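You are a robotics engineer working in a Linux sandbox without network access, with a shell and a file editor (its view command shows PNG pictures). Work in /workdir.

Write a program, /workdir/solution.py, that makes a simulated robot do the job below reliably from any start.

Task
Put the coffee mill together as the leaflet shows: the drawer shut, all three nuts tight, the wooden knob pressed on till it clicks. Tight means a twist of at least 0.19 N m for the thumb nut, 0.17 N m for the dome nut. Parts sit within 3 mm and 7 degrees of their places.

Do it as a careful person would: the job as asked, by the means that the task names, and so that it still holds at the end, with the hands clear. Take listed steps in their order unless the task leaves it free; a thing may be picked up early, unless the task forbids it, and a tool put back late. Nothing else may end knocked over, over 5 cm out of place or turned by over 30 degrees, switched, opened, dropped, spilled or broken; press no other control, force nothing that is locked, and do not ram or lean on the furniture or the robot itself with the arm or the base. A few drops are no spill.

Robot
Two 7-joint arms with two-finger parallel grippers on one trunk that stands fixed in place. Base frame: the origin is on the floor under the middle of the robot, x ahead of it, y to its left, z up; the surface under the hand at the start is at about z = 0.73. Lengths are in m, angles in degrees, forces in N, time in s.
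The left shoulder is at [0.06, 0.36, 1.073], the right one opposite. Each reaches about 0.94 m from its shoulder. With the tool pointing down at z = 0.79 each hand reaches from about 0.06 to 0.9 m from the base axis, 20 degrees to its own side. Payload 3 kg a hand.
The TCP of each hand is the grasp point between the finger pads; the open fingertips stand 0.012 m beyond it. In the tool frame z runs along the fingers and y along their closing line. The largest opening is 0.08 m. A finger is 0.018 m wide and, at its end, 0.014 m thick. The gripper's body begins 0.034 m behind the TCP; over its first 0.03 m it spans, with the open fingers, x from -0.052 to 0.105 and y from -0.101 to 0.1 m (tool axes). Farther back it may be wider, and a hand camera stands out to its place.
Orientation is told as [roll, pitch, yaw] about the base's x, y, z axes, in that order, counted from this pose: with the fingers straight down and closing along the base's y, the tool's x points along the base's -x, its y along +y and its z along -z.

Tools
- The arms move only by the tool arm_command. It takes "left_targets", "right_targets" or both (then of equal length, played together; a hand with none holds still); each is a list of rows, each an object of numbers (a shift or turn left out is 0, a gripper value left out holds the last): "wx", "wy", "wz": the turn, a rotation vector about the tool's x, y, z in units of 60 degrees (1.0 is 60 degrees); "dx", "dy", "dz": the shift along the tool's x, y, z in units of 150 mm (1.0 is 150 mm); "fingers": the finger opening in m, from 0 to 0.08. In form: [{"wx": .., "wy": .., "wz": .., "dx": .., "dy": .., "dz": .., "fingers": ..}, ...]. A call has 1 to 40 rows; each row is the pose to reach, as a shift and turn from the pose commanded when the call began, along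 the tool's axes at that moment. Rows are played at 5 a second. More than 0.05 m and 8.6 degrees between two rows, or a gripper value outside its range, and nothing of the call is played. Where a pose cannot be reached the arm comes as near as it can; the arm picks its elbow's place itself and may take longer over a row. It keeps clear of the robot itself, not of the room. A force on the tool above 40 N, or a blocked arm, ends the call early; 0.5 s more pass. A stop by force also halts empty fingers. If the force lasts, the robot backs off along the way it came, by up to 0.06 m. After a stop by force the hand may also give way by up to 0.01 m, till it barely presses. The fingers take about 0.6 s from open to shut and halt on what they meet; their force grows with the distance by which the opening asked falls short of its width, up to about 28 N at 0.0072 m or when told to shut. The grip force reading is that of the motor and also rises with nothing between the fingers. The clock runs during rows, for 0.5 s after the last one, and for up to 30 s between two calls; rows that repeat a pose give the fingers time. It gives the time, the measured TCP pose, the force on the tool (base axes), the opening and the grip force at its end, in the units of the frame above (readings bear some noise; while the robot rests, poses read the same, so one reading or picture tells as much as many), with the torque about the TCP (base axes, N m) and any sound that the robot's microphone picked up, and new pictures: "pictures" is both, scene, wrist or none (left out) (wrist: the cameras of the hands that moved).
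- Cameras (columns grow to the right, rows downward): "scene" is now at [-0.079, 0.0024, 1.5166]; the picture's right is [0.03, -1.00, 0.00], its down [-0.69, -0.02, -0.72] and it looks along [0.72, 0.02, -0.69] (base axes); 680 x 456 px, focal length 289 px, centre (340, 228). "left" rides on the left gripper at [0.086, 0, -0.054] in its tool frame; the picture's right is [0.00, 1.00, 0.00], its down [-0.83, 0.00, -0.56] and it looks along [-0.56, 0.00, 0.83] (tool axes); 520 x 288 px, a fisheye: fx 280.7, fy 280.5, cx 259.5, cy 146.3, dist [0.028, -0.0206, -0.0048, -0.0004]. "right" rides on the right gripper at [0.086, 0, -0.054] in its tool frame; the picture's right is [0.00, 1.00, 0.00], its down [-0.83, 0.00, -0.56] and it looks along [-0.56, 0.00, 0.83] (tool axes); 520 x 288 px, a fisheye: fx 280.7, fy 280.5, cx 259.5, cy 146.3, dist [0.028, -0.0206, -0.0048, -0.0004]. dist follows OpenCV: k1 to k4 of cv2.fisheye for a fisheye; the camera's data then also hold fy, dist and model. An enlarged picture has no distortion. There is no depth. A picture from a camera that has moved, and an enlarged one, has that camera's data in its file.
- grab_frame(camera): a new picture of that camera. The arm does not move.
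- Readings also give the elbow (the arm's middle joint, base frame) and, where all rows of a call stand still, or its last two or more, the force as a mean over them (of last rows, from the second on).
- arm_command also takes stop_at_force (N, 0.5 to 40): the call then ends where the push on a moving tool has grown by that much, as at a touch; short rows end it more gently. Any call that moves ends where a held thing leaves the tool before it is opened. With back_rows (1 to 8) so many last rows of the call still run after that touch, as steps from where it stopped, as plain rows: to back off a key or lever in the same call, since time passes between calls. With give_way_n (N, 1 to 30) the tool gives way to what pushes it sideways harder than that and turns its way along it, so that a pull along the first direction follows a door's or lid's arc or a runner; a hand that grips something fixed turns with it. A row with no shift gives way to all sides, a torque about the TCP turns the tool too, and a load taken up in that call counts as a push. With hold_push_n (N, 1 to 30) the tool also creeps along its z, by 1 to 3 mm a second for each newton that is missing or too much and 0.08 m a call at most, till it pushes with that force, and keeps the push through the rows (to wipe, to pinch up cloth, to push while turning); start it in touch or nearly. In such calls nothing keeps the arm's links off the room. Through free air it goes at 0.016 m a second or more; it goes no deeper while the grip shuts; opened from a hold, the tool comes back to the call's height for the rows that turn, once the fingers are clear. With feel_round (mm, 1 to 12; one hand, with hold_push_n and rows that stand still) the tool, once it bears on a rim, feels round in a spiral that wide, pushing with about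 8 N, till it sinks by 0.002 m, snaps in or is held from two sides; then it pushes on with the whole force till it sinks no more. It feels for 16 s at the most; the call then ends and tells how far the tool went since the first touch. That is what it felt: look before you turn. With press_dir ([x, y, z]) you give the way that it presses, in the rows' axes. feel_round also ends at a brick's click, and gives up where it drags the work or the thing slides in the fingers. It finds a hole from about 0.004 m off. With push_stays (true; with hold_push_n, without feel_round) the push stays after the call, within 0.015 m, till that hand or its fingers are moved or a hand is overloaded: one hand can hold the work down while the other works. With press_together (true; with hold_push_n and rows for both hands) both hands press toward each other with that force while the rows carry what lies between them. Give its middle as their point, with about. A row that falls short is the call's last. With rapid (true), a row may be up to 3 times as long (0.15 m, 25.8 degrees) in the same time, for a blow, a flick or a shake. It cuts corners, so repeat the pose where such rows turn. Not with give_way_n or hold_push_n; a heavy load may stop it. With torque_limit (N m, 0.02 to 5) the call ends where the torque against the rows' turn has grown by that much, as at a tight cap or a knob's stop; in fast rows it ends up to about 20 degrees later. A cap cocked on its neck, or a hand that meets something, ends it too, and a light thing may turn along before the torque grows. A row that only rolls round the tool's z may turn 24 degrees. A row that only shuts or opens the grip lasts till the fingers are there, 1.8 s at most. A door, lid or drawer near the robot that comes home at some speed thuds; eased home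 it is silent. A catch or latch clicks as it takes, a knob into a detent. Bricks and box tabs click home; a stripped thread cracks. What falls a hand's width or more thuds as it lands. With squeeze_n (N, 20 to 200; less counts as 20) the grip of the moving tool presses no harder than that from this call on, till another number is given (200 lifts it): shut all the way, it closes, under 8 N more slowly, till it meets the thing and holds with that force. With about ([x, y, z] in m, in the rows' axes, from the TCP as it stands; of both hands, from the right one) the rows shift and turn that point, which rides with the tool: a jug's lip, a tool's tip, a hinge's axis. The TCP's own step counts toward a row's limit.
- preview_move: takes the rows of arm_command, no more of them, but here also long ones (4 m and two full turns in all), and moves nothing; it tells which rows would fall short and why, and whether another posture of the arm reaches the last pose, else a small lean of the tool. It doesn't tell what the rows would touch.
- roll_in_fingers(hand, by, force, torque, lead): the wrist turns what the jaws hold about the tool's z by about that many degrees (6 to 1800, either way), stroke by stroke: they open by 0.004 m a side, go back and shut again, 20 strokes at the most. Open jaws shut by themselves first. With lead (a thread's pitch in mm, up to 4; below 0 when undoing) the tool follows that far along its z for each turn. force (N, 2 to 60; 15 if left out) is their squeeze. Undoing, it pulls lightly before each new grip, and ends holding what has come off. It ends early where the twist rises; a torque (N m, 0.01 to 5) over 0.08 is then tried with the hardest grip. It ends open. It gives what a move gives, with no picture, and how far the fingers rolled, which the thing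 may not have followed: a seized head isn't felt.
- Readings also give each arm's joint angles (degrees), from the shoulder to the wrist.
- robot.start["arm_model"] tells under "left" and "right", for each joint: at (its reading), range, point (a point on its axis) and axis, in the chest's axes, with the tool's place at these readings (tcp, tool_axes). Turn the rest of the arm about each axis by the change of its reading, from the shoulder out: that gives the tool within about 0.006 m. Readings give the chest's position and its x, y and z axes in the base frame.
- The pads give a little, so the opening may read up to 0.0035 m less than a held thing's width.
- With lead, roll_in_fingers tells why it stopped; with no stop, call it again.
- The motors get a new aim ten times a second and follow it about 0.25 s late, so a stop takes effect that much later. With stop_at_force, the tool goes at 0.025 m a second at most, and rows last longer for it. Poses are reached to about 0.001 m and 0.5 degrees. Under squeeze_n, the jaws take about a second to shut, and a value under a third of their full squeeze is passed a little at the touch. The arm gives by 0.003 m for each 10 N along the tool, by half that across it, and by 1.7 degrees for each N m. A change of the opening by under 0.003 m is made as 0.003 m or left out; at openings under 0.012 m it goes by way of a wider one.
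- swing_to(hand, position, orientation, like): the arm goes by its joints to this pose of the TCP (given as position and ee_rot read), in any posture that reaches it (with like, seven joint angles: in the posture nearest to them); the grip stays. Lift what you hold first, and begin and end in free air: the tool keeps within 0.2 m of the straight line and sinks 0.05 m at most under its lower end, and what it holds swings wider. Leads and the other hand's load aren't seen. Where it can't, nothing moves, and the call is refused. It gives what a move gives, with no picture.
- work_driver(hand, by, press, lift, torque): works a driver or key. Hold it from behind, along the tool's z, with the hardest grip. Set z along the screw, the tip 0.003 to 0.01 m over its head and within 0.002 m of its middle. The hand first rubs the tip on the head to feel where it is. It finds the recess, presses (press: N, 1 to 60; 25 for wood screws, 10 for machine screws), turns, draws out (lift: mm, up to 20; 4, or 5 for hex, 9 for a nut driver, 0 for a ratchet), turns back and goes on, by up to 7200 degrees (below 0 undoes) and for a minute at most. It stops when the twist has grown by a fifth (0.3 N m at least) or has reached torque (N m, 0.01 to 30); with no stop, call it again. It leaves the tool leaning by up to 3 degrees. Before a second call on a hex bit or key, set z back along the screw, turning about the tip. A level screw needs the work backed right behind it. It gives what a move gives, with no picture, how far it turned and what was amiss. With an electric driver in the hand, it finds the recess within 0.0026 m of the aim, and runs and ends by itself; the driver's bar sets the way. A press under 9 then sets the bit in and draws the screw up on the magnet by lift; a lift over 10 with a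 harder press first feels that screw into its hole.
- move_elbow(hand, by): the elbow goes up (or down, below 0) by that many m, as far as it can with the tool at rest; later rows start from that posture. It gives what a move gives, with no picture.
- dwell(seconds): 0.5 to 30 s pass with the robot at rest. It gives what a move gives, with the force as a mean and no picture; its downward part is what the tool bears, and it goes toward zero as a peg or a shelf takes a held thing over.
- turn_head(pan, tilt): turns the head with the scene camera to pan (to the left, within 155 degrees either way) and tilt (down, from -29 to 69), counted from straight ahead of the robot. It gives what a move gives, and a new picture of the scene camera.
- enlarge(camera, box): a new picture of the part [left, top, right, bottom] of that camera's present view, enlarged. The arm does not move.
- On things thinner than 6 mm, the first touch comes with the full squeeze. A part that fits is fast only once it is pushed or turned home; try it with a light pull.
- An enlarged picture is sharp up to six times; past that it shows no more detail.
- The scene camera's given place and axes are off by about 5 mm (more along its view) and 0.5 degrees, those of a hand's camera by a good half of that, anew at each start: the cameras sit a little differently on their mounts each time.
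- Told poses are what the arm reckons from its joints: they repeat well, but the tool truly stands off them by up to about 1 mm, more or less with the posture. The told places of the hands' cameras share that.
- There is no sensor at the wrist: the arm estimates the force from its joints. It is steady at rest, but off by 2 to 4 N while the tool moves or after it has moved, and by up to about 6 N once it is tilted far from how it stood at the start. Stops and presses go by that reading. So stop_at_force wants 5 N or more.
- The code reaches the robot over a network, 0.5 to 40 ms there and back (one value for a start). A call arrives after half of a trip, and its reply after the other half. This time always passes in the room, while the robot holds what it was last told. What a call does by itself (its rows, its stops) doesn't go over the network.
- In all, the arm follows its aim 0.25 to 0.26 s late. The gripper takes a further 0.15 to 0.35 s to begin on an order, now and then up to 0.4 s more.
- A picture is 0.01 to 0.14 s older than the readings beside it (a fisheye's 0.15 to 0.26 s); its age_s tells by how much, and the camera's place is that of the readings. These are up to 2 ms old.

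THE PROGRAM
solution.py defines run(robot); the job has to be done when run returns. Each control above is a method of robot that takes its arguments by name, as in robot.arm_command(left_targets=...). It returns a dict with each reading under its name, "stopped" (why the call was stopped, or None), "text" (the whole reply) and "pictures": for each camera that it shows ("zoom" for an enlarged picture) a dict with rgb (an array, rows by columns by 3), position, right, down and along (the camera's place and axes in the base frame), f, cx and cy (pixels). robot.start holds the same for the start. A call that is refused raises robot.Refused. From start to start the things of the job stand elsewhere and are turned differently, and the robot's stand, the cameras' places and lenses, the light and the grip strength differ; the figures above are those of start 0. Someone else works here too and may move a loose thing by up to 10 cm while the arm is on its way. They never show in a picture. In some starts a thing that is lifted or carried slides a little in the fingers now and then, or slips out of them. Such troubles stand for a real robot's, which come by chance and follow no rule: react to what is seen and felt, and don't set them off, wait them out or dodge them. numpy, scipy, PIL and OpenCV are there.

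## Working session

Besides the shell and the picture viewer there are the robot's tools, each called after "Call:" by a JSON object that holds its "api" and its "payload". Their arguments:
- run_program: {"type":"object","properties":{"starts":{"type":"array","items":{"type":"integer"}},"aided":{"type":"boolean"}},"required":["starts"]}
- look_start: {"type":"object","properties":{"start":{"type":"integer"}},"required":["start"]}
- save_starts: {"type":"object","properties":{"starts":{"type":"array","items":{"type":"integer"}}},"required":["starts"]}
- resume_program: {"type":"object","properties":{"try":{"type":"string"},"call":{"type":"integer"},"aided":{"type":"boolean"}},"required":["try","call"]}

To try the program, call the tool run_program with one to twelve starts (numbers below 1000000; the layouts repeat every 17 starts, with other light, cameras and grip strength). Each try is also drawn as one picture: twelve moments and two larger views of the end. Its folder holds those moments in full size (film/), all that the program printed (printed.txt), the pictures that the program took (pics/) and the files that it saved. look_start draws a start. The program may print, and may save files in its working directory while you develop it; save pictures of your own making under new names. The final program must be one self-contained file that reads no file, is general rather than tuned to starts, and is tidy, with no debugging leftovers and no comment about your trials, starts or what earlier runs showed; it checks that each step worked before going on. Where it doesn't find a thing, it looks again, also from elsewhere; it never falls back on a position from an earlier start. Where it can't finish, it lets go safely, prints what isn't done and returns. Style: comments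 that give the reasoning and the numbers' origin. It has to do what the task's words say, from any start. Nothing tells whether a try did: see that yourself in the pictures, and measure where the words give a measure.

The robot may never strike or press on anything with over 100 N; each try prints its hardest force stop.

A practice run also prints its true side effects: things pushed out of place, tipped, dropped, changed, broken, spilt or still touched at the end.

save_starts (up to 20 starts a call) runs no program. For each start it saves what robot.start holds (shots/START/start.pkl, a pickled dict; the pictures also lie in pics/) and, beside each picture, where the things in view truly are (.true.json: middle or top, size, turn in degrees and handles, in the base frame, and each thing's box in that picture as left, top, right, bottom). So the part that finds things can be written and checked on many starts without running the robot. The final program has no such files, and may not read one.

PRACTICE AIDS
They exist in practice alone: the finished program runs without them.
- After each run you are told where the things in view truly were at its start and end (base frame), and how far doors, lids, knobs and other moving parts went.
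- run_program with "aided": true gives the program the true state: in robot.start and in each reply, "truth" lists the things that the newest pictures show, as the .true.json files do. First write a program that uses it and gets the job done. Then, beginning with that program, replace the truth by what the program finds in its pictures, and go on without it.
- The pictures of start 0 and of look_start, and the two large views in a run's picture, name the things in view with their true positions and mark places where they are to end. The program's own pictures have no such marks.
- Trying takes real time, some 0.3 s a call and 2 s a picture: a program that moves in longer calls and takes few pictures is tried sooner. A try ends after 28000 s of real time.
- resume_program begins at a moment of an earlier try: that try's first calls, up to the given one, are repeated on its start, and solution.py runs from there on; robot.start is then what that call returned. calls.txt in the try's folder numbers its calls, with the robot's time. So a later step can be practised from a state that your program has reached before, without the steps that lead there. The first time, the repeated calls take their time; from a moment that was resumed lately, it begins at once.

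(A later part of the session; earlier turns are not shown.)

```bash
cd /workdir; cat src/45_find.py src/50_hand.py
```

```text
# ------------------------------------------------------------- finding things

TABLE = 0.73
# Hues (red and blue against green, as in View.tones), counted from the table's.
HUES = np.array([(0, 0), (0.13, 0.15), (0.75, -0.2), (0.3, -0.5)])
PLAIN, STEEL, WOOD, BRASS, GLARE, TAKEN = range(6)  # copper counts as wood


def in_sight(view, points, things):
    """Which of the points are neither in nor behind one of the things."""
    free = np.ones(len(points), bool)
    for shape, pose in things:
        free[free] = ~shape.hides(pose.local(points[free]), pose.local(view.camera.p))
    return free


class Plan(View):
    """Views from one place, joined into one that looks straight down on the table from corner low to high."""

    def __init__(self, tiles, low, high, step=0.5 * MM):
        self.low, self.high, self.source, self.gripper = low, high, tiles[0].camera, tiles[0].screens
        low, high = low - (0.02, 0.1), high + (0.05, 0.1)  # tall things lean out of the area
        eye = self.source.p
        camera, f = Pose(eye, [[0, -1, 0], [-1, 0, 0], [0, 0, -1]]), (eye[2] - TABLE) / step
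        size, centre = np.round((high - low)[::-1] / step).astype(int).tolist(), (high - eye[:2])[::-1] / step

        def lens(f, centre):
            return np.array([[f, 0, centre[0] - 0.5], [0, f, centre[1] - 0.5], [0, 0, 1]])

        total = weight = 0
        for tile in tiles:
            warp = lens(f, centre) @ camera.R.T @ tile.camera.R @ np.linalg.inv(lens(tile.f, tile.centre))
            inward = [np.minimum(np.arange(n), np.arange(n)[::-1]) for n in tile.rgb.shape[:2]]
            share = cv2.warpPerspective(np.minimum.outer(*inward).astype(np.float32) ** 2, warp, size)[..., None]
            total, weight = total + share * cv2.warpPerspective(tile.rgb, warp, size), weight + share
        rgb, seen = total / np.maximum(weight, 1), weight[..., 0] > 1
        rgb[~seen] = np.median(rgb[seen], axis=0)
        super().__init__({"rgb": rgb.astype(np.uint8), "f": f, "cx": centre[0], "cy": centre[1]}, camera, self.gripper)
        self.least_blur = max(tile.least_blur for tile in tiles)
        # The table fills most of the view. Lamps of different colour tint it, so its hue is taken patch by patch.
        tones = cv2.GaussianBlur(self.tones, (0, 0), 2)
        hues = tones[..., 1:] - np.median(tones[seen][::50, 1:], axis=0)
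        bare = (np.linalg.norm(hues[::10, ::10], axis=2, keepdims=True) < 0.15).astype(np.float32)
        sums = cv2.GaussianBlur(np.dstack([hues[::10, ::10] * bare, bare]), (0, 0), 6)
        hues -= cv2.resize(sums[..., :2] / (sums[..., 2:] + 0.01), size)
        self.hues = np.uint8(np.argmin([np.linalg.norm(hues - hue, axis=2) for hue in np.float32(HUES)], axis=0))
        self.hues[tones[..., 0] > np.log(215)] = GLARE
        self.materials = self.hues

    def remount(self, mount):
        """Takes a correction of the camera's place on the hand into account."""
        self.camera = self.source @ mount @ self.source.inverse() @ self.camera
        self.source = self.source @ mount

    def screen(self, things):
        """Marks what is explained by things already known."""
        self.screens, self.materials = self.gripper + things, self.hues.copy()
        for shape, pose in things:
            outline = cv2.convexHull(self.project(pose.at(shape.hull)).round().astype(np.int32))
            cv2.fillConvexPoly(self.materials, outline, TAKEN)
            cv2.polylines(self.materials, [outline], True, TAKEN, 12)

    def pick(self, image, pixels):
        columns, rows = np.clip(pixels.round().astype(int), 0, np.array(image.shape[::-1]) - 1).T
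        return image[rows, columns]

    def shows(self, shape, pose):
        """Whether most of a shape would be in view at this pose."""
        middle = pose.at(shape.middle)[:2]
        return ((self.low < middle) & (middle < self.high)).all() and \
            in_sight(self, pose.at(shape.hull[::4]), self.screens).mean() > 0.55

    def hue_merit(self, part, pose):
        """From 0 to 1: whether the part's hue lies within its outline, and the table's round it."""
        corners = self.project(pose.at(part.shape.hull))
        margin = 8 * MM * self.scale(pose.p)
        pixels = grid(*np.linspace(corners.min(axis=0) - margin, corners.max(axis=0) + margin, 24).T)
        seen = self.pick(self.materials, pixels)
        pixels, seen = pixels[seen < GLARE], seen[seen < GLARE]
        around = in_sight(self, self.ground(pixels, TABLE - MM), [(part.shape, pose)])
        if around.all() or not around.any():
            return 0.0
        alike, bare = np.mean(seen[~around] == part.material), np.mean(seen[around] == PLAIN)
        return min(1, 0.2 + alike / part.cover) * min(1, 0.1 + 1.2 * bare)

    def rate(self, part, pose, reach):
        """Fits a part near a pose on the table: (merit from 0 to 1, pose)."""
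        spin = 0 if part.shape.round else 3
        # The camera's height is some mm off, which shows as a height of the thing.
        fit = fit_shape([self], part.shape, pose, (reach, reach, 3, 0, 0, spin), reach)
        fit = fit_shape([self], part.shape, fit.pose, (2, 2, 6, 0, 0, spin), 1)
        pose = upright(self.ground(self.project(fit.pose.p), TABLE), fit.pose.yaw)
        return fit.support[0] * self.hue_merit(part, pose) * self.shows(part.shape, pose), pose

    def peaks(self, part, slack):
        """Poses on the table at which a part's outline lies on edges, as (score, pose)."""
        shape, found = part.shape, []
        places = grid(*(np.arange(a, b, 1.4 * slack) for a, b in zip(self.low, self.high)), [TABLE + shape.middle[2]])
        # Only where enough of its hue lies round its top.
        window = int(min((shape.high - shape.low)[:2]) * self.scale(places[0]))
        alike = (self.materials == part.material) | (self.materials == GLARE)
        density = cv2.blur(alike.astype(np.float32), (window, window))
        top = shape.high[2] - shape.middle[2] if shape.round else 0
        places = places[self.pick(density, self.project(places + UP * top)) > 0.45 * part.cover]
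        # The case is much the same from all sides; its front is the one that faces the robot.
        yaws = [0] if shape.round else np.arange(-45, 45, 5) if shape is CASE else np.arange(0, 360, 5)
        screens, self.screens = self.screens, []
        while len(places):  # a shape shows about the same edges over 0.15 m
            near = (abs(places - places[0]) < [0.15, 0.12, 1]).all(axis=1)
            middle = places[near].mean(axis=0)
            shifts, places = places[near] - middle, places[~near]
            for yaw in yaws:
                pose = upright(middle, yaw) @ Pose(-shape.middle)
                scores = self.match(shape, pose, shifts, slack)
                for _ in range(3 if shape.round else 1):
                    best = shifts[scores.argmax()]
                    found.append((scores.max(), pose.shifted(best)))
                    scores = scores * (np.linalg.norm(shifts - best, axis=1) > 0.6 * shape.girth)
        self.screens = screens
        return sorted(found, key=lambda row: -row[0])

    def seek(self, part):
        """The likeliest poses of a part that stands on the table, as (merit, pose)."""
        slack = 1.2 * MM if part.shape.round else part.shape.radius / 20
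        starts = [(score * self.hue_merit(part, pose), pose) for score, pose in self.peaks(part, slack)[:12]]
        starts = sorted((row for row in starts if row[0] > 0.3), key=lambda row: -row[0])
        return [self.rate(part, pose, 1.5 * slack / MM) for _, pose in starts[:4]]


# ------------------------------------------------------------------ the hands
# A hand's frame is the tool's turned upside down: at the TCP, x away from the
# camera, y along the closing line, z up the fingers. Upright, it is the base's frame yawed.

TO_TOOL = np.array([-1.0, 1.0, -1.0])
# From shoulder to wrist the arm is 0.719 m long; it moves finely only short of that.
STRETCH, FULL_STRETCH = 0.695, 0.712
WIDE = 0.08  # the jaws' largest opening


class Trouble(Exception):
    """Something did not go as planned."""


class Astray(Trouble):
    """A part is not where it was believed to be."""

    def __init__(self, part):
        super().__init__(f"the {part.name} was not where it should be")
        self.part = part


class Askew(Trouble):
    """A held part will not go in as it is held."""

    def __init__(self, hand):
        super().__init__(f"the {hand.part.name} did not go in as it was held")
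        self.hand = hand


def lattice(x0, x1, y0, y1, z0, z1, step=14):
    """Points in a box (mm), near enough to each other that no part fits between them."""
    spans = (x0, x1), (y0, y1), (z0, z1)
    return grid(*(np.linspace(a, b, int(np.ceil(abs(b - a) / step)) + 1) for a, b in spans)) * MM


# The palm, the box on its front, the camera and the wrist, as the other hand's camera sees them.
HAND_BODY = np.vstack([lattice(-20, 20, -101, 101, 34, 34), lattice(-26, 26, -101, 101, 62, 90, 26),
                       lattice(28, 52, -20, 20, 44, 84, 20), lattice(-108, -70, -14, 14, 42, 84, 21),
                       lattice(-48, 48, -48, 48, 110, 210, 32)])


def hand_points(gap):
    half = gap / 2 / MM
    fingers = [lattice(-10, 10, side * half, side * (half + thick), low, high)
               for side in (1, -1) for thick, low, high in ((14, -12, 8), (26, 20, 34))]
    return np.vstack([HAND_BODY, *fingers])


class Link:
    """The robot, with its latest readings and what it has heard."""

    def __init__(self, robot):
        self.robot, self.readings, self.sounds = robot, robot.start, ""

    def call(self, name, **arguments):
        reply = getattr(self.robot, name)(**arguments)
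        if "clock" in reply:
            self.readings = reply
        self.sounds += str(reply.get("heard") or "")
        return reply


def stance(point, yaw, lean=0.0):
    """A hand's pose; lean tips the fingers forward, away from the camera."""
    return Pose(point, yawed(yaw) @ turn([0, -lean, 0]))


class Hand:
    def __init__(self, link, side):
        self.link, self.side = link, side
        self.outward = 1 if side == "left" else -1
        self.shoulder = np.array([0.06, 0.36 * self.outward, 1.073])
        picture = link.robot.start["pictures"][side]
        self.lens = picture
        self.eye = self.told_eye = self.pose.inverse() @ told_camera(picture)
        self.aim = self.pose  # the pose last commanded, from which rows are counted
        self.part = self.grip = self.held = None  # what it holds, how, and that part's pose in the hand's frame

    def read(self, name):
        return self.link.readings[f"{self.side}_{name}"]

    @property
    def pose(self):
        return Pose(self.read("position"), Rotation.from_euler("xyz", self.read("ee_rot"), degrees=True).as_matrix())

    @property
    def gap(self):
        return self.read("finger_gap")

    @property
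    def load(self):
        return self.pose @ self.held

    def bearing(self, pose, above=0.0):
        """The hand's pose that has its load at this pose, or so many mm above it."""
        return (pose @ self.held.inverse()).raised(above * MM)

    def unwound(self, yaw):
        """The yaw within the full turn whose middle is that of the last joint, 70 degrees inward."""
        middle = -70 * self.outward
        return middle + wrap(yaw - middle)

    def split(self, pose):
        """An orientation as a yaw followed by a tilt."""
        tilt = unit(np.cross(UP, pose.R[:, 2])) * pose.tilt
        return self.unwound(heading((turn(-tilt) @ pose.R)[:, 0])), tilt

    def wrist(self, pose):
        """The middle of the wrist: 207 mm up the tool, and 88 mm off it toward the shoulder (see arm_model)."""
        way = pose.local(self.shoulder) * [1, 1, 0]
        return pose.at(0.207 * UP + 0.088 * unit(way))

    def reaches(self, pose, stretch=STRETCH):
        wrist = self.wrist(pose)
        # The wall at the table's right end stops the forearm if the wrist goes past y = -0.45.
        return (np.linalg.norm(wrist - self.shoulder) < stretch and wrist[1] > -0.45
                and abs(self.split(pose)[0] + 70 * self.outward) <= 150)

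    def between(self, start, goal, stride):
        """Poses from start to goal, within a row's limits: 50 mm and 8.6 degrees, or 24 of pure roll."""
        (yaw0, tilt0), (yaw1, tilt1) = self.split(start), self.split(goal)
        swing = np.hypot(yaw1 - yaw0, np.linalg.norm(tilt1 - tilt0))
        shift = np.linalg.norm(goal.p - start.p)
        rolls = shift < 1e-9 and max(start.tilt, goal.tilt) < 1e-4
        # A stop acts 0.25 s late and the arm gives 3 mm for 10 N: sinking 12 mm a row, a hit stays under 90 N.
        sink = (start.p[2] - goal.p[2]) / (12 * MM)
        count = int(np.ceil(max(shift / stride, sink, swing / (20 if rolls else 7.5)) - 1e-6))
        return [Pose(start.p + s * (goal.p - start.p),
                     turn(tilt0 + s * (tilt1 - tilt0)) @ yawed(yaw0 + s * (yaw1 - yaw0)))
                for s in np.arange(1, count + 1) / count]

    def rows(self, poses, fingers=None):
        back, rows = self.aim.inverse(), []
        for pose in poses:
            step = back @ pose
            values = np.r_[step.p * TO_TOOL / 0.15, turn_vector(step.R) * TO_TOOL / 60]
            rows.append(dict(zip(("dx", "dy", "dz", "wx", "wy", "wz"), map(float, values))))
            if fingers is not None:
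                rows[-1]["fingers"] = min(float(fingers), WIDE)
        return rows

    def go(self, *goals, stride=40 * MM, rest=0, fingers=None, **options):
        """Through the goals, then `rest` rows at the last one. Tells whether nothing stopped it."""
        poses, start = [], self.aim
        for goal in goals:
            poses += self.between(start, goal, stride)
            start = goal
        poses += [start] * rest
        while poses:
            batch, poses = poses[:40], poses[40:]
            reply = self.link.call("arm_command", **{self.side + "_targets": self.rows(batch, fingers)}, **options)
            self.aim = batch[-1]
            # A stop, a pose out of reach and a steady push all leave the aim where the hand is.
            if reply["stopped"] or "hold_push_n" in options or self.miss(self.aim)[0] > 6 * MM:
                self.aim = self.pose
            if self.part and self.gap < 1.5 * MM:  # the jaws have shut on nothing
                raise Astray(self.unload())
            if reply["stopped"]:
                return False
        return True

    def raise_elbow(self):
        """Turns of the wrist walk the elbow sideways bit by bit, and there is a wall on the right."""
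        ahead = unit((self.wrist(self.pose) - self.shoulder) * [1, 1, 0])
        if abs(np.cross(ahead, self.read("elbow") - self.shoulder)[2]) > 55 * MM:
            self.link.call("move_elbow", hand=self.side, by=0.2)

    def unload(self):
        part, self.part = self.part, None
        part.pose, part.held = self.load, False
        return part

    def trim(self, goal, point=(0, 0, 0), within=0.3 * MM):
        """Brings a point of the hand (given in its frame) to where the goal puts it, seen from above.

        The joints stick and then slip past their aim by a few tenths of a mm, so only
        part of the error is taken out at a time.
        """
        for _ in range(5):
            error = self.pose.at(point) - goal.at(point)
            if flat(error) < within:
                break
            self.aim = self.aim.shifted(0.6 * error * [1, 1, 0])
            if not self.go(goal, rest=1):
                break

    def set_fingers(self, gap, rows=5, **options):
        return self.go(rest=rows, fingers=gap, **options)

    def miss(self, goal):
        """How far the hand is from a pose: m and degrees."""
        return (float(np.linalg.norm(goal.p - self.pose.p)),
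                float(np.linalg.norm(turn_vector(goal.R @ self.pose.R.T))))

    def fisheye(self, points):
        seen = (self.pose @ self.eye).local(points)
        aside = np.linalg.norm(seen[:, :2], axis=1, keepdims=True)
        angle = np.minimum(np.arctan2(aside, seen[:, 2:]), 1.2)
        angle = angle * np.polyval([*self.lens["dist"][::-1], 1], angle ** 2)
        lens = self.lens
        return [lens["cx"], lens["cy"]] + [lens["f"], lens["fy"]] * angle * seen[:, :2] / np.maximum(aside, 1e-9)

    def look(self, middle, radius, screens=()):
        """An enlarged view of a ball of space. The hand must have rested: pictures lag by 0.26 s."""
        size = np.array(self.lens["rgb"].shape[1::-1])
        pixel = self.fisheye(np.array([middle]))[0]
        # Past six times (a box of 48 pixels) an enlargement gains nothing.
        half = np.clip(self.lens["f"] * radius / np.linalg.norm(middle - self.pose.at(self.eye.p)), 24, 190)
        pixel = np.clip(pixel, 12, size - 12)
        corners = np.clip([pixel - half, pixel + half], 0, size).round().astype(int)
        picture = self.link.call("enlarge", camera=self.side, box=corners.ravel().tolist())["pictures"]["zoom"]
        # The camera's axes come with more digits than the hand's angles.
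        hand = Pose(self.pose.p, told_camera(picture).R @ self.told_eye.R.T)
        own = [(gripper_shape(self.gap), Pose())] + ([(self.part.shape, self.held)] if self.part else [])
        return View(picture, hand @ self.eye, [*screens, *((shape, hand @ pose) for shape, pose in own)])
```

```bash
cd /workdir; cat src/60_bench.py
```

```text
# ------------------------------------------------------------------ the bench

TABLE_FRONT = 0.53  # x of its edge
FOUND = 0.4  # merit from which a part counts as seen in a plan
FAR_LEANS = (0, 15, -20, -35, -46)  # for merely moving a part; at -46 the arm reaches farthest


class Hold:
    """A way to take a part: the TCP's place in its frame, its width there and how much wider the jaws open (mm).

    across: the hand's yaws in the part's frame (None if any will do).
    """

    def __init__(self, point, width, spare=16, across=None):
        self.point, self.across = np.array(point) * MM, across
        self.width, self.opening = width * MM, (width + spare) * MM


class Grip:
    """A hand's pose on a hold, in the part's frame."""

    def __init__(self, hand, hold, pose):
        self.hand, self.hold, self.pose = hand, hold, pose


class Part:
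    """holds: the first serves to fit it, with the hand at one of the leans; the others only to move it.

    cover: the share of its picture that has its material's hue (upright steel faces mirror the table).
    """

    def __init__(self, name, shape, material, *holds, leans=(0,), cover=0.7):
        self.name, self.shape, self.holds, self.leans = name, shape, holds, leans
        self.material, self.cover = material, cover
        self.base = self.place = None  # once it is in the mill, its place is counted from the case
        self.held = self.done = False

    @property
    def pose(self):
        return self.base.pose and self.base.pose @ self.place if self.base else self.place

    @pose.setter
    def pose(self, pose):
        self.place = self.base.pose.inverse() @ pose if self.base else pose

    def rest_on(self, base, pose):
        self.base = base
        self.pose = pose

    @property
    def middle(self):
        return self.pose.at(self.shape.middle)

    @property
    def top(self):
        return float(self.pose.at(self.shape.hull)[:, 2].max())


def room(points, things):
    """The least distance from the points to a thing (shape, pose); 0.1 m if it is more."""
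    low, high, least = points.min(axis=0), points.max(axis=0), 0.1
    for shape, pose in things:
        middle = pose.at(shape.middle)
        if np.linalg.norm(middle - np.clip(middle, low, high)) < shape.radius + least:
            least = min(least, shape.distance(pose.local(points)))
    return least


def apart(shape, pose, things):
    """The least distance between a shape and the things."""
    return min([room(pose.at(shape.hull), things)] + [room(at.at(other.hull), [(shape, pose)]) for other, at in things])


def hand_room(hand, poses, points, things):
    """The least room round these points of a hand, and round its forearm, at these poses."""
    wrists = np.array([hand.wrist(pose) for pose in poses])
    forearm = np.vstack([wrists + along * unit(hand.shoulder - wrists) for along in (0, 0.06, 0.12, 0.18)])
    return min(room(np.vstack([pose.at(points) for pose in poses]), things), room(forearm, things) - 0.06)


def find_grips(hand, part, pose, things, fitting=True):
    """The grips that a hand has on a part at this pose, the best first: to fit it, or just to move it."""
    found = []
    for hold in part.holds[:1] if fitting else part.holds:
        radial = heading(pose.p - hand.shoulder)
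        yaws = radial + np.arange(0, 360, 15) if hold.across is None else pose.yaw + np.array(hold.across)
        points = hand_points(hold.opening)
        for lean, yaw in grid(part.leans if fitting else FAR_LEANS, yaws):
            grip = stance(pose.at(hold.point), yaw, lean)
            # Leaning, a corner of the fingertip hangs lower than its end did.
            grip = grip.raised(max(0, TABLE + 1.5 * MM - grip.at(hand_points(0))[:, 2].min()))
            if not hand.reaches(grip) and not fitting:  # the last 6 mm are won with the fingertips
                grip = grip @ Pose(6 * MM * UP * (hold.width > 0.02))
            if hand.reaches(grip, STRETCH if fitting else FULL_STRETCH):
                free = hand_room(hand, [grip, grip.raised(30 * MM)], points, things)
                strain = abs(wrap(yaw + 25 * hand.outward)) * 0.02 + abs(lean) * 0.1 + 8 * (not hand.reaches(grip))
                if free > 5 * MM:
                    found.append((strain - min(free / MM, 15), Grip(hand, hold, pose.inverse() @ grip)))
    return [grip for _, grip in sorted(found, key=lambda row: row[0])]


class Bench:
    """Where the parts are, and the ways between them."""

    def __init__(self):
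        # The fingertips end 12 mm under the TCP: 1.5 mm over the table, or 1 mm over a shoulder.
        # The case is taken between its bore and its right side, the drawer by its left wall.
        self.case = Part("case", CASE, WOOD, Hold((0, -44.5, 89), 49, 11, [0]))
        self.drawer = Part("drawer", DRAWER, WOOD, Hold((28, 51.85, 36), 5, across=[0]), leans=(15,))
        self.ring_burr = Part("ring burr", RING_BURR, STEEL, Hold((0, 0, 29.5), 53.7))
        self.cone_burr = Part("cone burr", CONE_BURR, STEEL, Hold((0, 0, 88), 10), cover=0.08)
        # The spindle comes up 42 mm over the hopper's grip: only a leaning palm lets it pass.
        self.hopper = Part("hopper", HOPPER, WOOD, Hold((0, 0, 50), 30.4, 6, [0, 180]), leans=(-36,))
        self.thumb_nuts = [Part("thumb nut", THUMB_NUT, BRASS, Hold((0, 0, 23), 24)) for _ in STUDS]
        self.bush = Part("brass bush", BUSH, BRASS, Hold((0, 0, 19), 22))
        self.setting_ring = Part("setting ring", SETTING_RING, STEEL, Hold((0, 0, 13.5), 34))
        self.collar = Part("steel collar", COLLAR, STEEL, Hold((0, 0, 13.5), 18))
        self.crank = Part("crank", CRANK, STEEL, Hold((0, -22, 13.5), 17.6, across=[90]), Hold((0, -CRANK_THROW, 25), 7.8))
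        self.dome_nut = Part("dome nut", DOME_NUT, STEEL, Hold((0, 0, 19), 24.4))
        self.knob = Part("wooden knob", KNOB, WOOD, Hold((0, 0, 30), 28.2))
        self.parts = [self.case, self.drawer, self.ring_burr, self.cone_burr, self.hopper, *self.thumb_nuts,
                      self.bush, self.setting_ring, self.collar, self.crank, self.dome_nut, self.knob]
        self.site = None  # where the case is to stand

    def standing(self, *skip):
        return [part for part in self.parts if part.pose and not part.held and part not in skip]

    def things(self, *skip):
        return [(part.shape, part.pose) for part in self.standing(*skip)]

    def identify(self, plans):
        """Gives the parts that have no pose the one that the plans show, the large parts first."""
        missing = [part for part in self.parts if not part.place]
        groups = [[part] for part in missing if not part.shape.round] + [[part for part in missing if part.shape.round]]
        for group in groups:
            sightings = []
            for plan in plans:
                plan.screen(self.things())
                for shape, part in {part.shape: part for part in group}.items():
                    sightings += [(merit, shape, pose, plan) for merit, pose in plan.seek(part)]
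                if len(group) == 1 and any(row[0] > 0.75 for row in sightings):
                    break

            def votes(sighting):  # small parts can pass for one another in one view, but not in two
                _, shape, pose, _ = sighting
                same = [row for row in sightings if row[1] is shape and flat(row[2].p - pose.p) < 14 * MM]
                return sighting[0] + shape.round * sum(
                    max([0] + [row[0] for row in same if row[3] is plan]) for plan in plans if plan is not sighting[3])

            for merit, shape, pose, _ in sorted(sightings, key=lambda row: (-round(votes(row), 3), -row[0])):
                for part in group:
                    if merit > FOUND and part.shape is shape and not part.pose and apart(shape, pose, self.things()) > 0:
                        part.pose = pose

    def confirm(self, plans, reach):
        """Fits the loose parts to the plans anew; those that are no longer there lose their pose."""
        for part in self.standing():
            if not part.base:
                for plan in plans:
                    plan.screen(self.things(part))
                rated = [plan.rate(part, part.pose, reach)
                         for plan in plans if plan.shows(part.shape, part.pose)]
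                if rated:
                    merit, pose = max(rated, key=lambda row: row[0])
                    part.pose = pose if merit > FOUND else None

    def free_round(self, hand, poses, gap):
        """The least room round a hand and its load at these poses."""
        points = hand_points(gap)
        if hand.part:
            points = np.vstack([points, hand.held.at(hand.part.shape.hull)])
        return hand_room(hand, poses, points, self.things())

    def travel(self, hand, goal, rest=0, fingers=None):
        """Up, across and down, no higher than it takes to pass 15 mm clear of everything."""
        gap = max(hand.gap, fingers or 0)

        def clear(poses, level):
            return self.free_round(hand, [pose.raised(level - pose.p[2]) for pose in poses], gap) > 15 * MM

        way = [hand.aim, *hand.between(hand.aim, goal.raised(hand.aim.p[2] - goal.p[2]), 20 * MM)]
        levels = max(hand.aim.p[2], goal.p[2]) + np.arange(0, 0.25, 0.015)
        level = next((level for level in levels if clear(way, level)), levels[-1])
        path = [way[0].raised(level - way[0].p[2]), goal.raised(level - goal.p[2]), goal]
        # A load goes slowly and stays low till it has to rise, so that it comes to no harm if it is dropped.
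        for k in range(len(way) - 1 if hand.part else 0, 0, -1):
            path[0] = way[k].raised(level - way[k].p[2])
            while level - 0.015 >= hand.aim.p[2] and clear(way[:k + 1], level - 0.015):
                level -= 0.015
            path[:0] = [way[k - 1].raised(level - way[k].p[2]), way[k].raised(level - way[k].p[2])]
        if path[0].p[2] > hand.aim.p[2] + 0.1 * MM and not hand.go(path[0]):
            raise Trouble("a hand met something on its way up")
        hand.raise_elbow()
        stride = (20 if hand.part else 40) * MM
        for poses in path[1:], [goal]:  # after a wide turn of the wrist the arm may need a second go
            if not hand.go(*poses, stride=stride, rest=rest, fingers=fingers):
                break
            if hand.miss(goal)[0] < 6 * MM:
                return
            if hand.miss(goal)[0] > 20 * MM:
                break
        raise Trouble("a hand did not get where it was sent")

    def park(self, hand):
        """Takes a hand to its own side; one with a load stays low over the table."""
        home = stance([0.48, 0.33 * hand.outward, 1.0], 0)
        if hand.part:
            home = Pose([0.62, 0.33 * hand.outward, TABLE + 0.1], hand.aim.R)
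        if hand.miss(home)[0] > 0.01:
            self.travel(hand, home)

    # The case stands at the limit of both arms' reach, so it is first brought to a site near
    # the table's front edge, square to the robot; the drawer then comes in from over that edge.

    def in_the_way(self, part, site, hands):
        """Whether a part has to be moved before the mill grows at the site."""
        if apart(part.shape, part.pose, [(CASE, site), (DRAWER, site.shifted([-0.19, 0, 0]))]) < 12 * MM:
            return True
        things = self.things(part, self.case, self.drawer)
        now, then = (any(find_grips(hand, part, part.pose, things + mill, False) for hand in hands)
                     for mill in ([], self.mill_at(site, part)))
        return now and not then

    def mill_at(self, site, part):
        """The bulk of the mill by the time that a part's turn comes."""
        later = self.parts.index(part) > self.parts.index(self.cone_burr)
        return [(CASE, site)] + [(CONE_BURR, site.raised(0.063))] * later

    def choose_site(self, hands):
        """Picks the site that asks for the fewest parts to be moved."""
        costs = []
        for x, y in grid(TABLE_FRONT + np.array([0.1, 0.12, 0.14]), np.arange(-0.04, 0.101, 0.01)):
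            site, cost = upright([x, y, TABLE]), 3 * abs(y - 0.03) + 3 * abs(x - 0.65)
            for part in self.standing(self.case, self.drawer):
                if flat(part.middle - site.p) < 0.24:
                    things = self.things(part, self.case, self.drawer) + self.mill_at(site, part)
                    gap = apart(part.shape, part.pose, [(CASE, site)])
                    cost += gap < 12 * MM or not any(find_grips(hand, part, part.pose, things) for hand in hands)
                    cost += 5 * max(0, 0.06 - gap)
            costs.append((cost, site))
        self.site = min(costs, key=lambda row: row[0])[1]

    def free_spot(self, part, grip, takers):
        """The nearest place where this grip can set a part down, and one of the takers take it to fit it."""
        others = self.things(part)
        mill = [] if self.case.done else self.mill_at(self.site, self.knob)
        things = others + mill
        spots = grid(np.arange(0.57, 0.78, 0.02), np.arange(-0.38, 0.381, 0.02), [TABLE])
        # A long part is set square to the robot, which is how its holds are easiest to reach.
        yaws = part.pose.yaw + np.array([0, 40, -40]) if part.shape.round else [0.0]
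        for spot in sorted(spots, key=lambda spot: flat(spot - part.pose.p)):
            for pose in (upright(spot, yaw) for yaw in yaws):
                held = pose @ grip.pose
                if (pose.at(part.shape.hull)[:, 0].min() > TABLE_FRONT + 0.025 and grip.hand.reaches(held)
                        and apart(part.shape, pose, things) > 35 * MM
                        and hand_room(grip.hand, [held, held.raised(0.03)], hand_points(grip.hold.opening), others) > 0.01
                        and any(len(find_grips(hand, part, pose, things)) > 3 * part.shape.round for hand in takers)):
                    return pose
        return None
```

```bash
cd /workdir; cat src/70_handling.py
```

```text
# ------------------------------------------------------- measuring and taking

LOOK_REST = 4  # rows at rest before a picture: the arm lags by 0.26 s, and so does the camera
SEATED = 1.5 * MM  # half of what the task allows
MOUNT_SPREAD = (3, 3, 4, 0.4, 0.4, 0.4)
# Stations (x, y, z, yaw, lean) from which a hand's camera sees its half of the table: from the front
# and from outside; then from inside and from behind, which shows what the mill hides.
SURVEY = (((0.65, 0.2, 1.05, 0, -10), (0.72, 0.26, 1.03, -70, -14)),
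          ((0.72, 0.14, 1.05, 60, -14), (0.82, 0.18, 1.04, -170, -20)))


class Handler:
    def __init__(self, robot):
        self.link = Link(robot)
        self.hands = self.left, self.right = Hand(self.link, "left"), Hand(self.link, "right")
        self.bench = Bench()

    def use(self, hand):
        """Gets the other hand out of this one's way."""
        self.bench.park(self.left if hand is self.right else self.right)

    def scan(self, hand, x, y, z, yaw, lean):
        """A plan of the hand's half of the table, from a station given as for the left hand."""
        side = hand.outward
        self.bench.travel(hand, stance([x, y * side, z], yaw * side, lean), rest=LOOK_REST, fingers=WIDE)
        tiles = [hand.look(np.array([x, y * side, TABLE]), 0.145) for x, y in grid([0.63, 0.85], [0.1, 0.32])]
        middle, half = np.array([TABLE_FRONT + 0.22, 0.2 * side]), np.array([0.22, 0.23])
        return Plan(tiles, middle - half, middle + half)

    def survey(self):
        """Looks over the table with the empty hands, from more sides while a part is missing. Gives the plans."""
        plans = {hand: [] for hand in (self.right, self.left) if not hand.part}
        for stations in SURVEY:
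            for hand in plans:
                if stations is not SURVEY[0] or any(part.done for part in self.bench.parts):
                    self.use(hand)
                plans[hand] += [self.scan(hand, *station) for station in stations]
            every = [plan for row in zip(*plans.values()) for plan in row]
            self.bench.confirm(every, 3)
            self.bench.identify(every)
            if all(part.place for part in self.bench.parts):
                break
        return plans

    def sight(self, hand, part, margin=6 * MM, focus=None):
        """A view of a part, or of the ball (middle, radius) of it that matters."""
        middle, radius = focus or (part.middle, part.shape.radius)
        return hand.look(middle, radius + margin, self.bench.things(part))

    def sights(self, hand, part, stations, fingers=None, focus=None):
        views = []
        for station in stations:
            self.bench.travel(hand, station, rest=LOOK_REST, fingers=fingers)
            views.append(self.sight(hand, part, focus=focus))
        return views

    def hover(self, hand, point, least):
        """The lowest level, from `least` up, at which the hand can turn right round over a point."""
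        for level in least + np.arange(0, 0.2, 0.005):
            poses = [stance([*point[:2], level], yaw) for yaw in range(0, 360, 20)]
            if self.bench.free_round(hand, poses, hand.gap) > 16 * MM:
                break
        return level

    def both_sides(self, hand, point, least, yaw):
        """Two stations over a point, the second at this yaw. From two sides, height and distance come apart."""
        level, yaw = self.hover(hand, point, least), hand.unwound(yaw)
        other = yaw - 140 * np.sign(yaw + 30 * hand.outward + 0.1)
        other = np.clip(other * -hand.outward, -70, 200) * -hand.outward
        return [stance([*point[:2], level], angle) for angle in (other, yaw)]

    def calibrate(self, hand, part):
        """Finds how the camera sits on its mount, from views of one part from all round, near and far."""
        views = []
        level = self.hover(hand, part.middle, part.top + 25 * MM)
        for yaw, back, aside, up in ((-65, 0, 0, 0), (15, 25, 30, 0), (95, 0, 0, 0), (175, 25, -30, 0), (70, 30, 0, 80)):
            turned = stance([*part.middle[:2], level + up * MM], -yaw * hand.outward)
            self.bench.travel(hand, turned @ Pose([back * MM, aside * MM, 0]), rest=LOOK_REST)
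            views.append(self.sight(hand, part, 12 * MM))
        # A first guess: the camera's error shifts the part by the same way in the hand's frame in all views.
        seen = [view.settle(part.shape, part.pose, 14).p[:2] - part.pose.p[:2] for view in views]
        shares = [np.c_[np.eye(2), (view.camera.R @ hand.eye.R.T)[:2, :2]] for view in views]
        shift, error = np.linalg.lstsq(np.vstack(shares), np.concatenate(seen), rcond=None)[0].reshape(2, 2)
        rough = Pose(hand.eye.R.T @ [*-error, 0])
        for view in views:
            view.camera = view.camera @ rough
        spread = (4, 4, 0, 0.1, 0.1, 0 if part.shape.round else 3)
        fit = fit_shape(views, part.shape, part.pose.shifted([*shift, 0]), spread, 4, MOUNT_SPREAD)
        if not fit.sure:
            raise Astray(part)
        part.pose, hand.eye = upright(fit.pose.p, fit.pose.yaw), hand.eye @ rough @ fit.mount
        return rough @ fit.mount

    def measure(self, hand, part, stations, fingers=None, reach=4, rise=0.5, focus=None):
        """Fits a part that stands level to views from these stations; it may be off by reach, and rise in height."""
        views = self.sights(hand, part, stations, fingers, focus)
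        spread = (reach, reach, rise, 0, 0, 0 if part.shape.round else reach)
        start = views[0].settle(part.shape, part.pose, 2 * reach)
        fit = max((fit_shape(views, part.shape, pose, spread, within) for pose, within in ((start, 2), (part.pose, reach))),
                  key=lambda fit: sum(fit.support))
        if not fit.sure:
            raise Astray(part)
        part.pose = fit.pose
        return views

    def unmoved(self, hand, part, within):
        """Whether one look from where the hand is shows a part within so many mm of where it was."""
        view = self.sight(hand, part)
        fit = fit_shape([view], part.shape, part.pose, (2, 2, 1, 0, 0, 0 if part.shape.round else 1), 2)
        return fit.sure and view.across(part.shape, fit.pose, part.pose) < within * MM

    def slid(self, hand):
        """Looks whether the held part has slid in the fingers, and if so, notes how it sits now."""
        part, held = hand.part, hand.held
        shape = part.shape
        view = hand.look(hand.load.at(shape.middle), shape.radius + 8 * MM, self.bench.things())
        view.camera, view.screens = hand.eye, [(other, hand.pose.inverse() @ pose) for other, pose in view.screens]
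        spread = (1, 1, 1, 1, 2, 0 if shape.round else 2)
        fits = [fit_shape([view], shape, held, spread, 1.5)]
        # Between flat pads a part can slide in x and z, and swing about the closing line.
        shifts = grid(np.arange(-10, 11), [0], np.arange(-14, 9)) * MM
        starts = []
        for pitch in np.arange(-15, 16, 3 if shape.radius < 30 * MM else 1.5):
            swung = held.swung([0, pitch, 0], np.zeros(3))
            scores = view.match(shape, swung, shifts, 0.5 * MM)
            starts.append((scores.max(), swung.shifted(shifts[scores.argmax()])))
        for _, start in sorted(starts, key=lambda row: -row[0])[:2]:
            fits.append(fit_shape([view], shape, start, spread, 1.5))
        fit = max(fits, key=lambda fit: fit.support[0] + 0.05 * (fit is fits[0]))
        # The picture and the grip agree to 0.4 mm, and to half a degree more for a long part.
        if fit.sure and view.across(shape, fit.pose, held) > 0.8 * MM + 0.015 * shape.radius:
            hand.held = fit.pose
        return hand.held is not held

    def take(self, part, grip, lift=15 * MM):
        """Measures a part, grips it and lifts it."""
        hand, hold = grip.hand, grip.hold
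        self.use(hand)
        goal = part.pose @ grip.pose
        if goal.tilt < 1 and part.shape.round:
            stations = self.both_sides(hand, part.middle, part.top + 30 * MM, goal.yaw)
        else:
            stations = [goal.raised(part.top + 70 * MM - goal.p[2])]
        self.measure(hand, part, stations, hold.opening)
        goal = part.pose @ grip.pose
        # A last look from just above, in case someone has moved it meanwhile.
        self.bench.travel(hand, goal.raised(part.top + 20 * MM - goal.p[2]), rest=LOOK_REST)
        if not self.unmoved(hand, part, 2):
            raise Astray(part)
        if hand.go(goal, stride=5 * MM, stop_at_force=8):
            hand.trim(goal)
            hand.set_fingers(0.0, 6)
        if abs(hand.gap - hold.width) > 4 * MM:
            hand.set_fingers(hold.opening, 4)
            raise Astray(part)
        held = hand.pose.inverse() @ part.pose
        part.held, hand.part, hand.grip = True, part, grip
        hand.held = held.shifted([0, -held.at(hold.point)[1], 0])  # the jaws draw it to their middle
        hand.go(goal.raised(lift), stride=8 * MM)

    def relay(self, part, takers):
        """Moves a part to a place where one of the takers can take it to fit it."""
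        things = self.bench.things(part)
        for hand in sorted(self.hands, key=lambda hand: flat(part.middle - hand.shoulder)):
            for grip in find_grips(hand, part, part.pose, things, fitting=False)[:4]:
                spot = self.bench.free_spot(part, grip, takers)
                if spot:
                    self.take(part, grip)
                    return self.set_down(hand, spot)
        raise Trouble(f"no hand can get at the {part.name}")

    def fetch(self, part, hands):
        """Takes a part to fit it, with the nearest of these hands that can. Tells which."""
        for hand in hands:
            if hand.part is part:
                return hand
        if not part.pose:
            raise Astray(part)
        for _ in range(3):
            for hand in sorted(hands, key=lambda hand: flat(part.middle - hand.shoulder)):
                for grip in find_grips(hand, part, part.pose, self.bench.things(part)):
                    self.take(part, grip)
                    return hand
            self.relay(part, hands)
        raise Trouble(f"the {part.name} cannot be brought within reach")

    def let_go(self, hand, rise=40 * MM):
        hand.unload()
        hand.set_fingers(hand.grip.hold.opening, 4)
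        hand.go(hand.aim.raised(rise), stride=15 * MM, rest=LOOK_REST)

    def lower(self, hand, seat, *entries):
        """Sinks the held part to `seat`, lining it up just before each height (mm) at which it enters something.

        Tells whether it got there.
        """
        for entry in entries:
            if not hand.go(hand.bearing(seat, entry + 2), stride=5 * MM, stop_at_force=8):
                break
            hand.trim(hand.bearing(seat, entry + 2), hand.held.p)
        # The force reads up to 4 N off once the arm moves, so a first stop may be a false one.
        for force in 6, 9:
            hand.go(hand.bearing(seat, -1.5), stride=3 * MM, stop_at_force=force)
            if hand.load.p[2] - seat.p[2] < SEATED:
                return True
        return False

    def set_down(self, hand, pose):
        part = hand.part
        self.bench.travel(hand, hand.bearing(pose, 20), rest=LOOK_REST)
        self.slid(hand)
        self.lower(hand, pose)
        self.let_go(hand)
        part.pose = upright([*part.pose.p[:2], TABLE], part.pose.yaw)

    def put_back(self, hand):
        """Sets the held part down on the table, where it was taken if there is still room."""
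        part, bench = hand.part, self.bench
        free = apart(part.shape, part.pose, bench.things()) > 10 * MM
        spot = part.pose if free else bench.free_spot(part, hand.grip, [hand])
        if not spot:
            raise Trouble(f"there is no room to set the {part.name} down")
        self.set_down(hand, spot)
```

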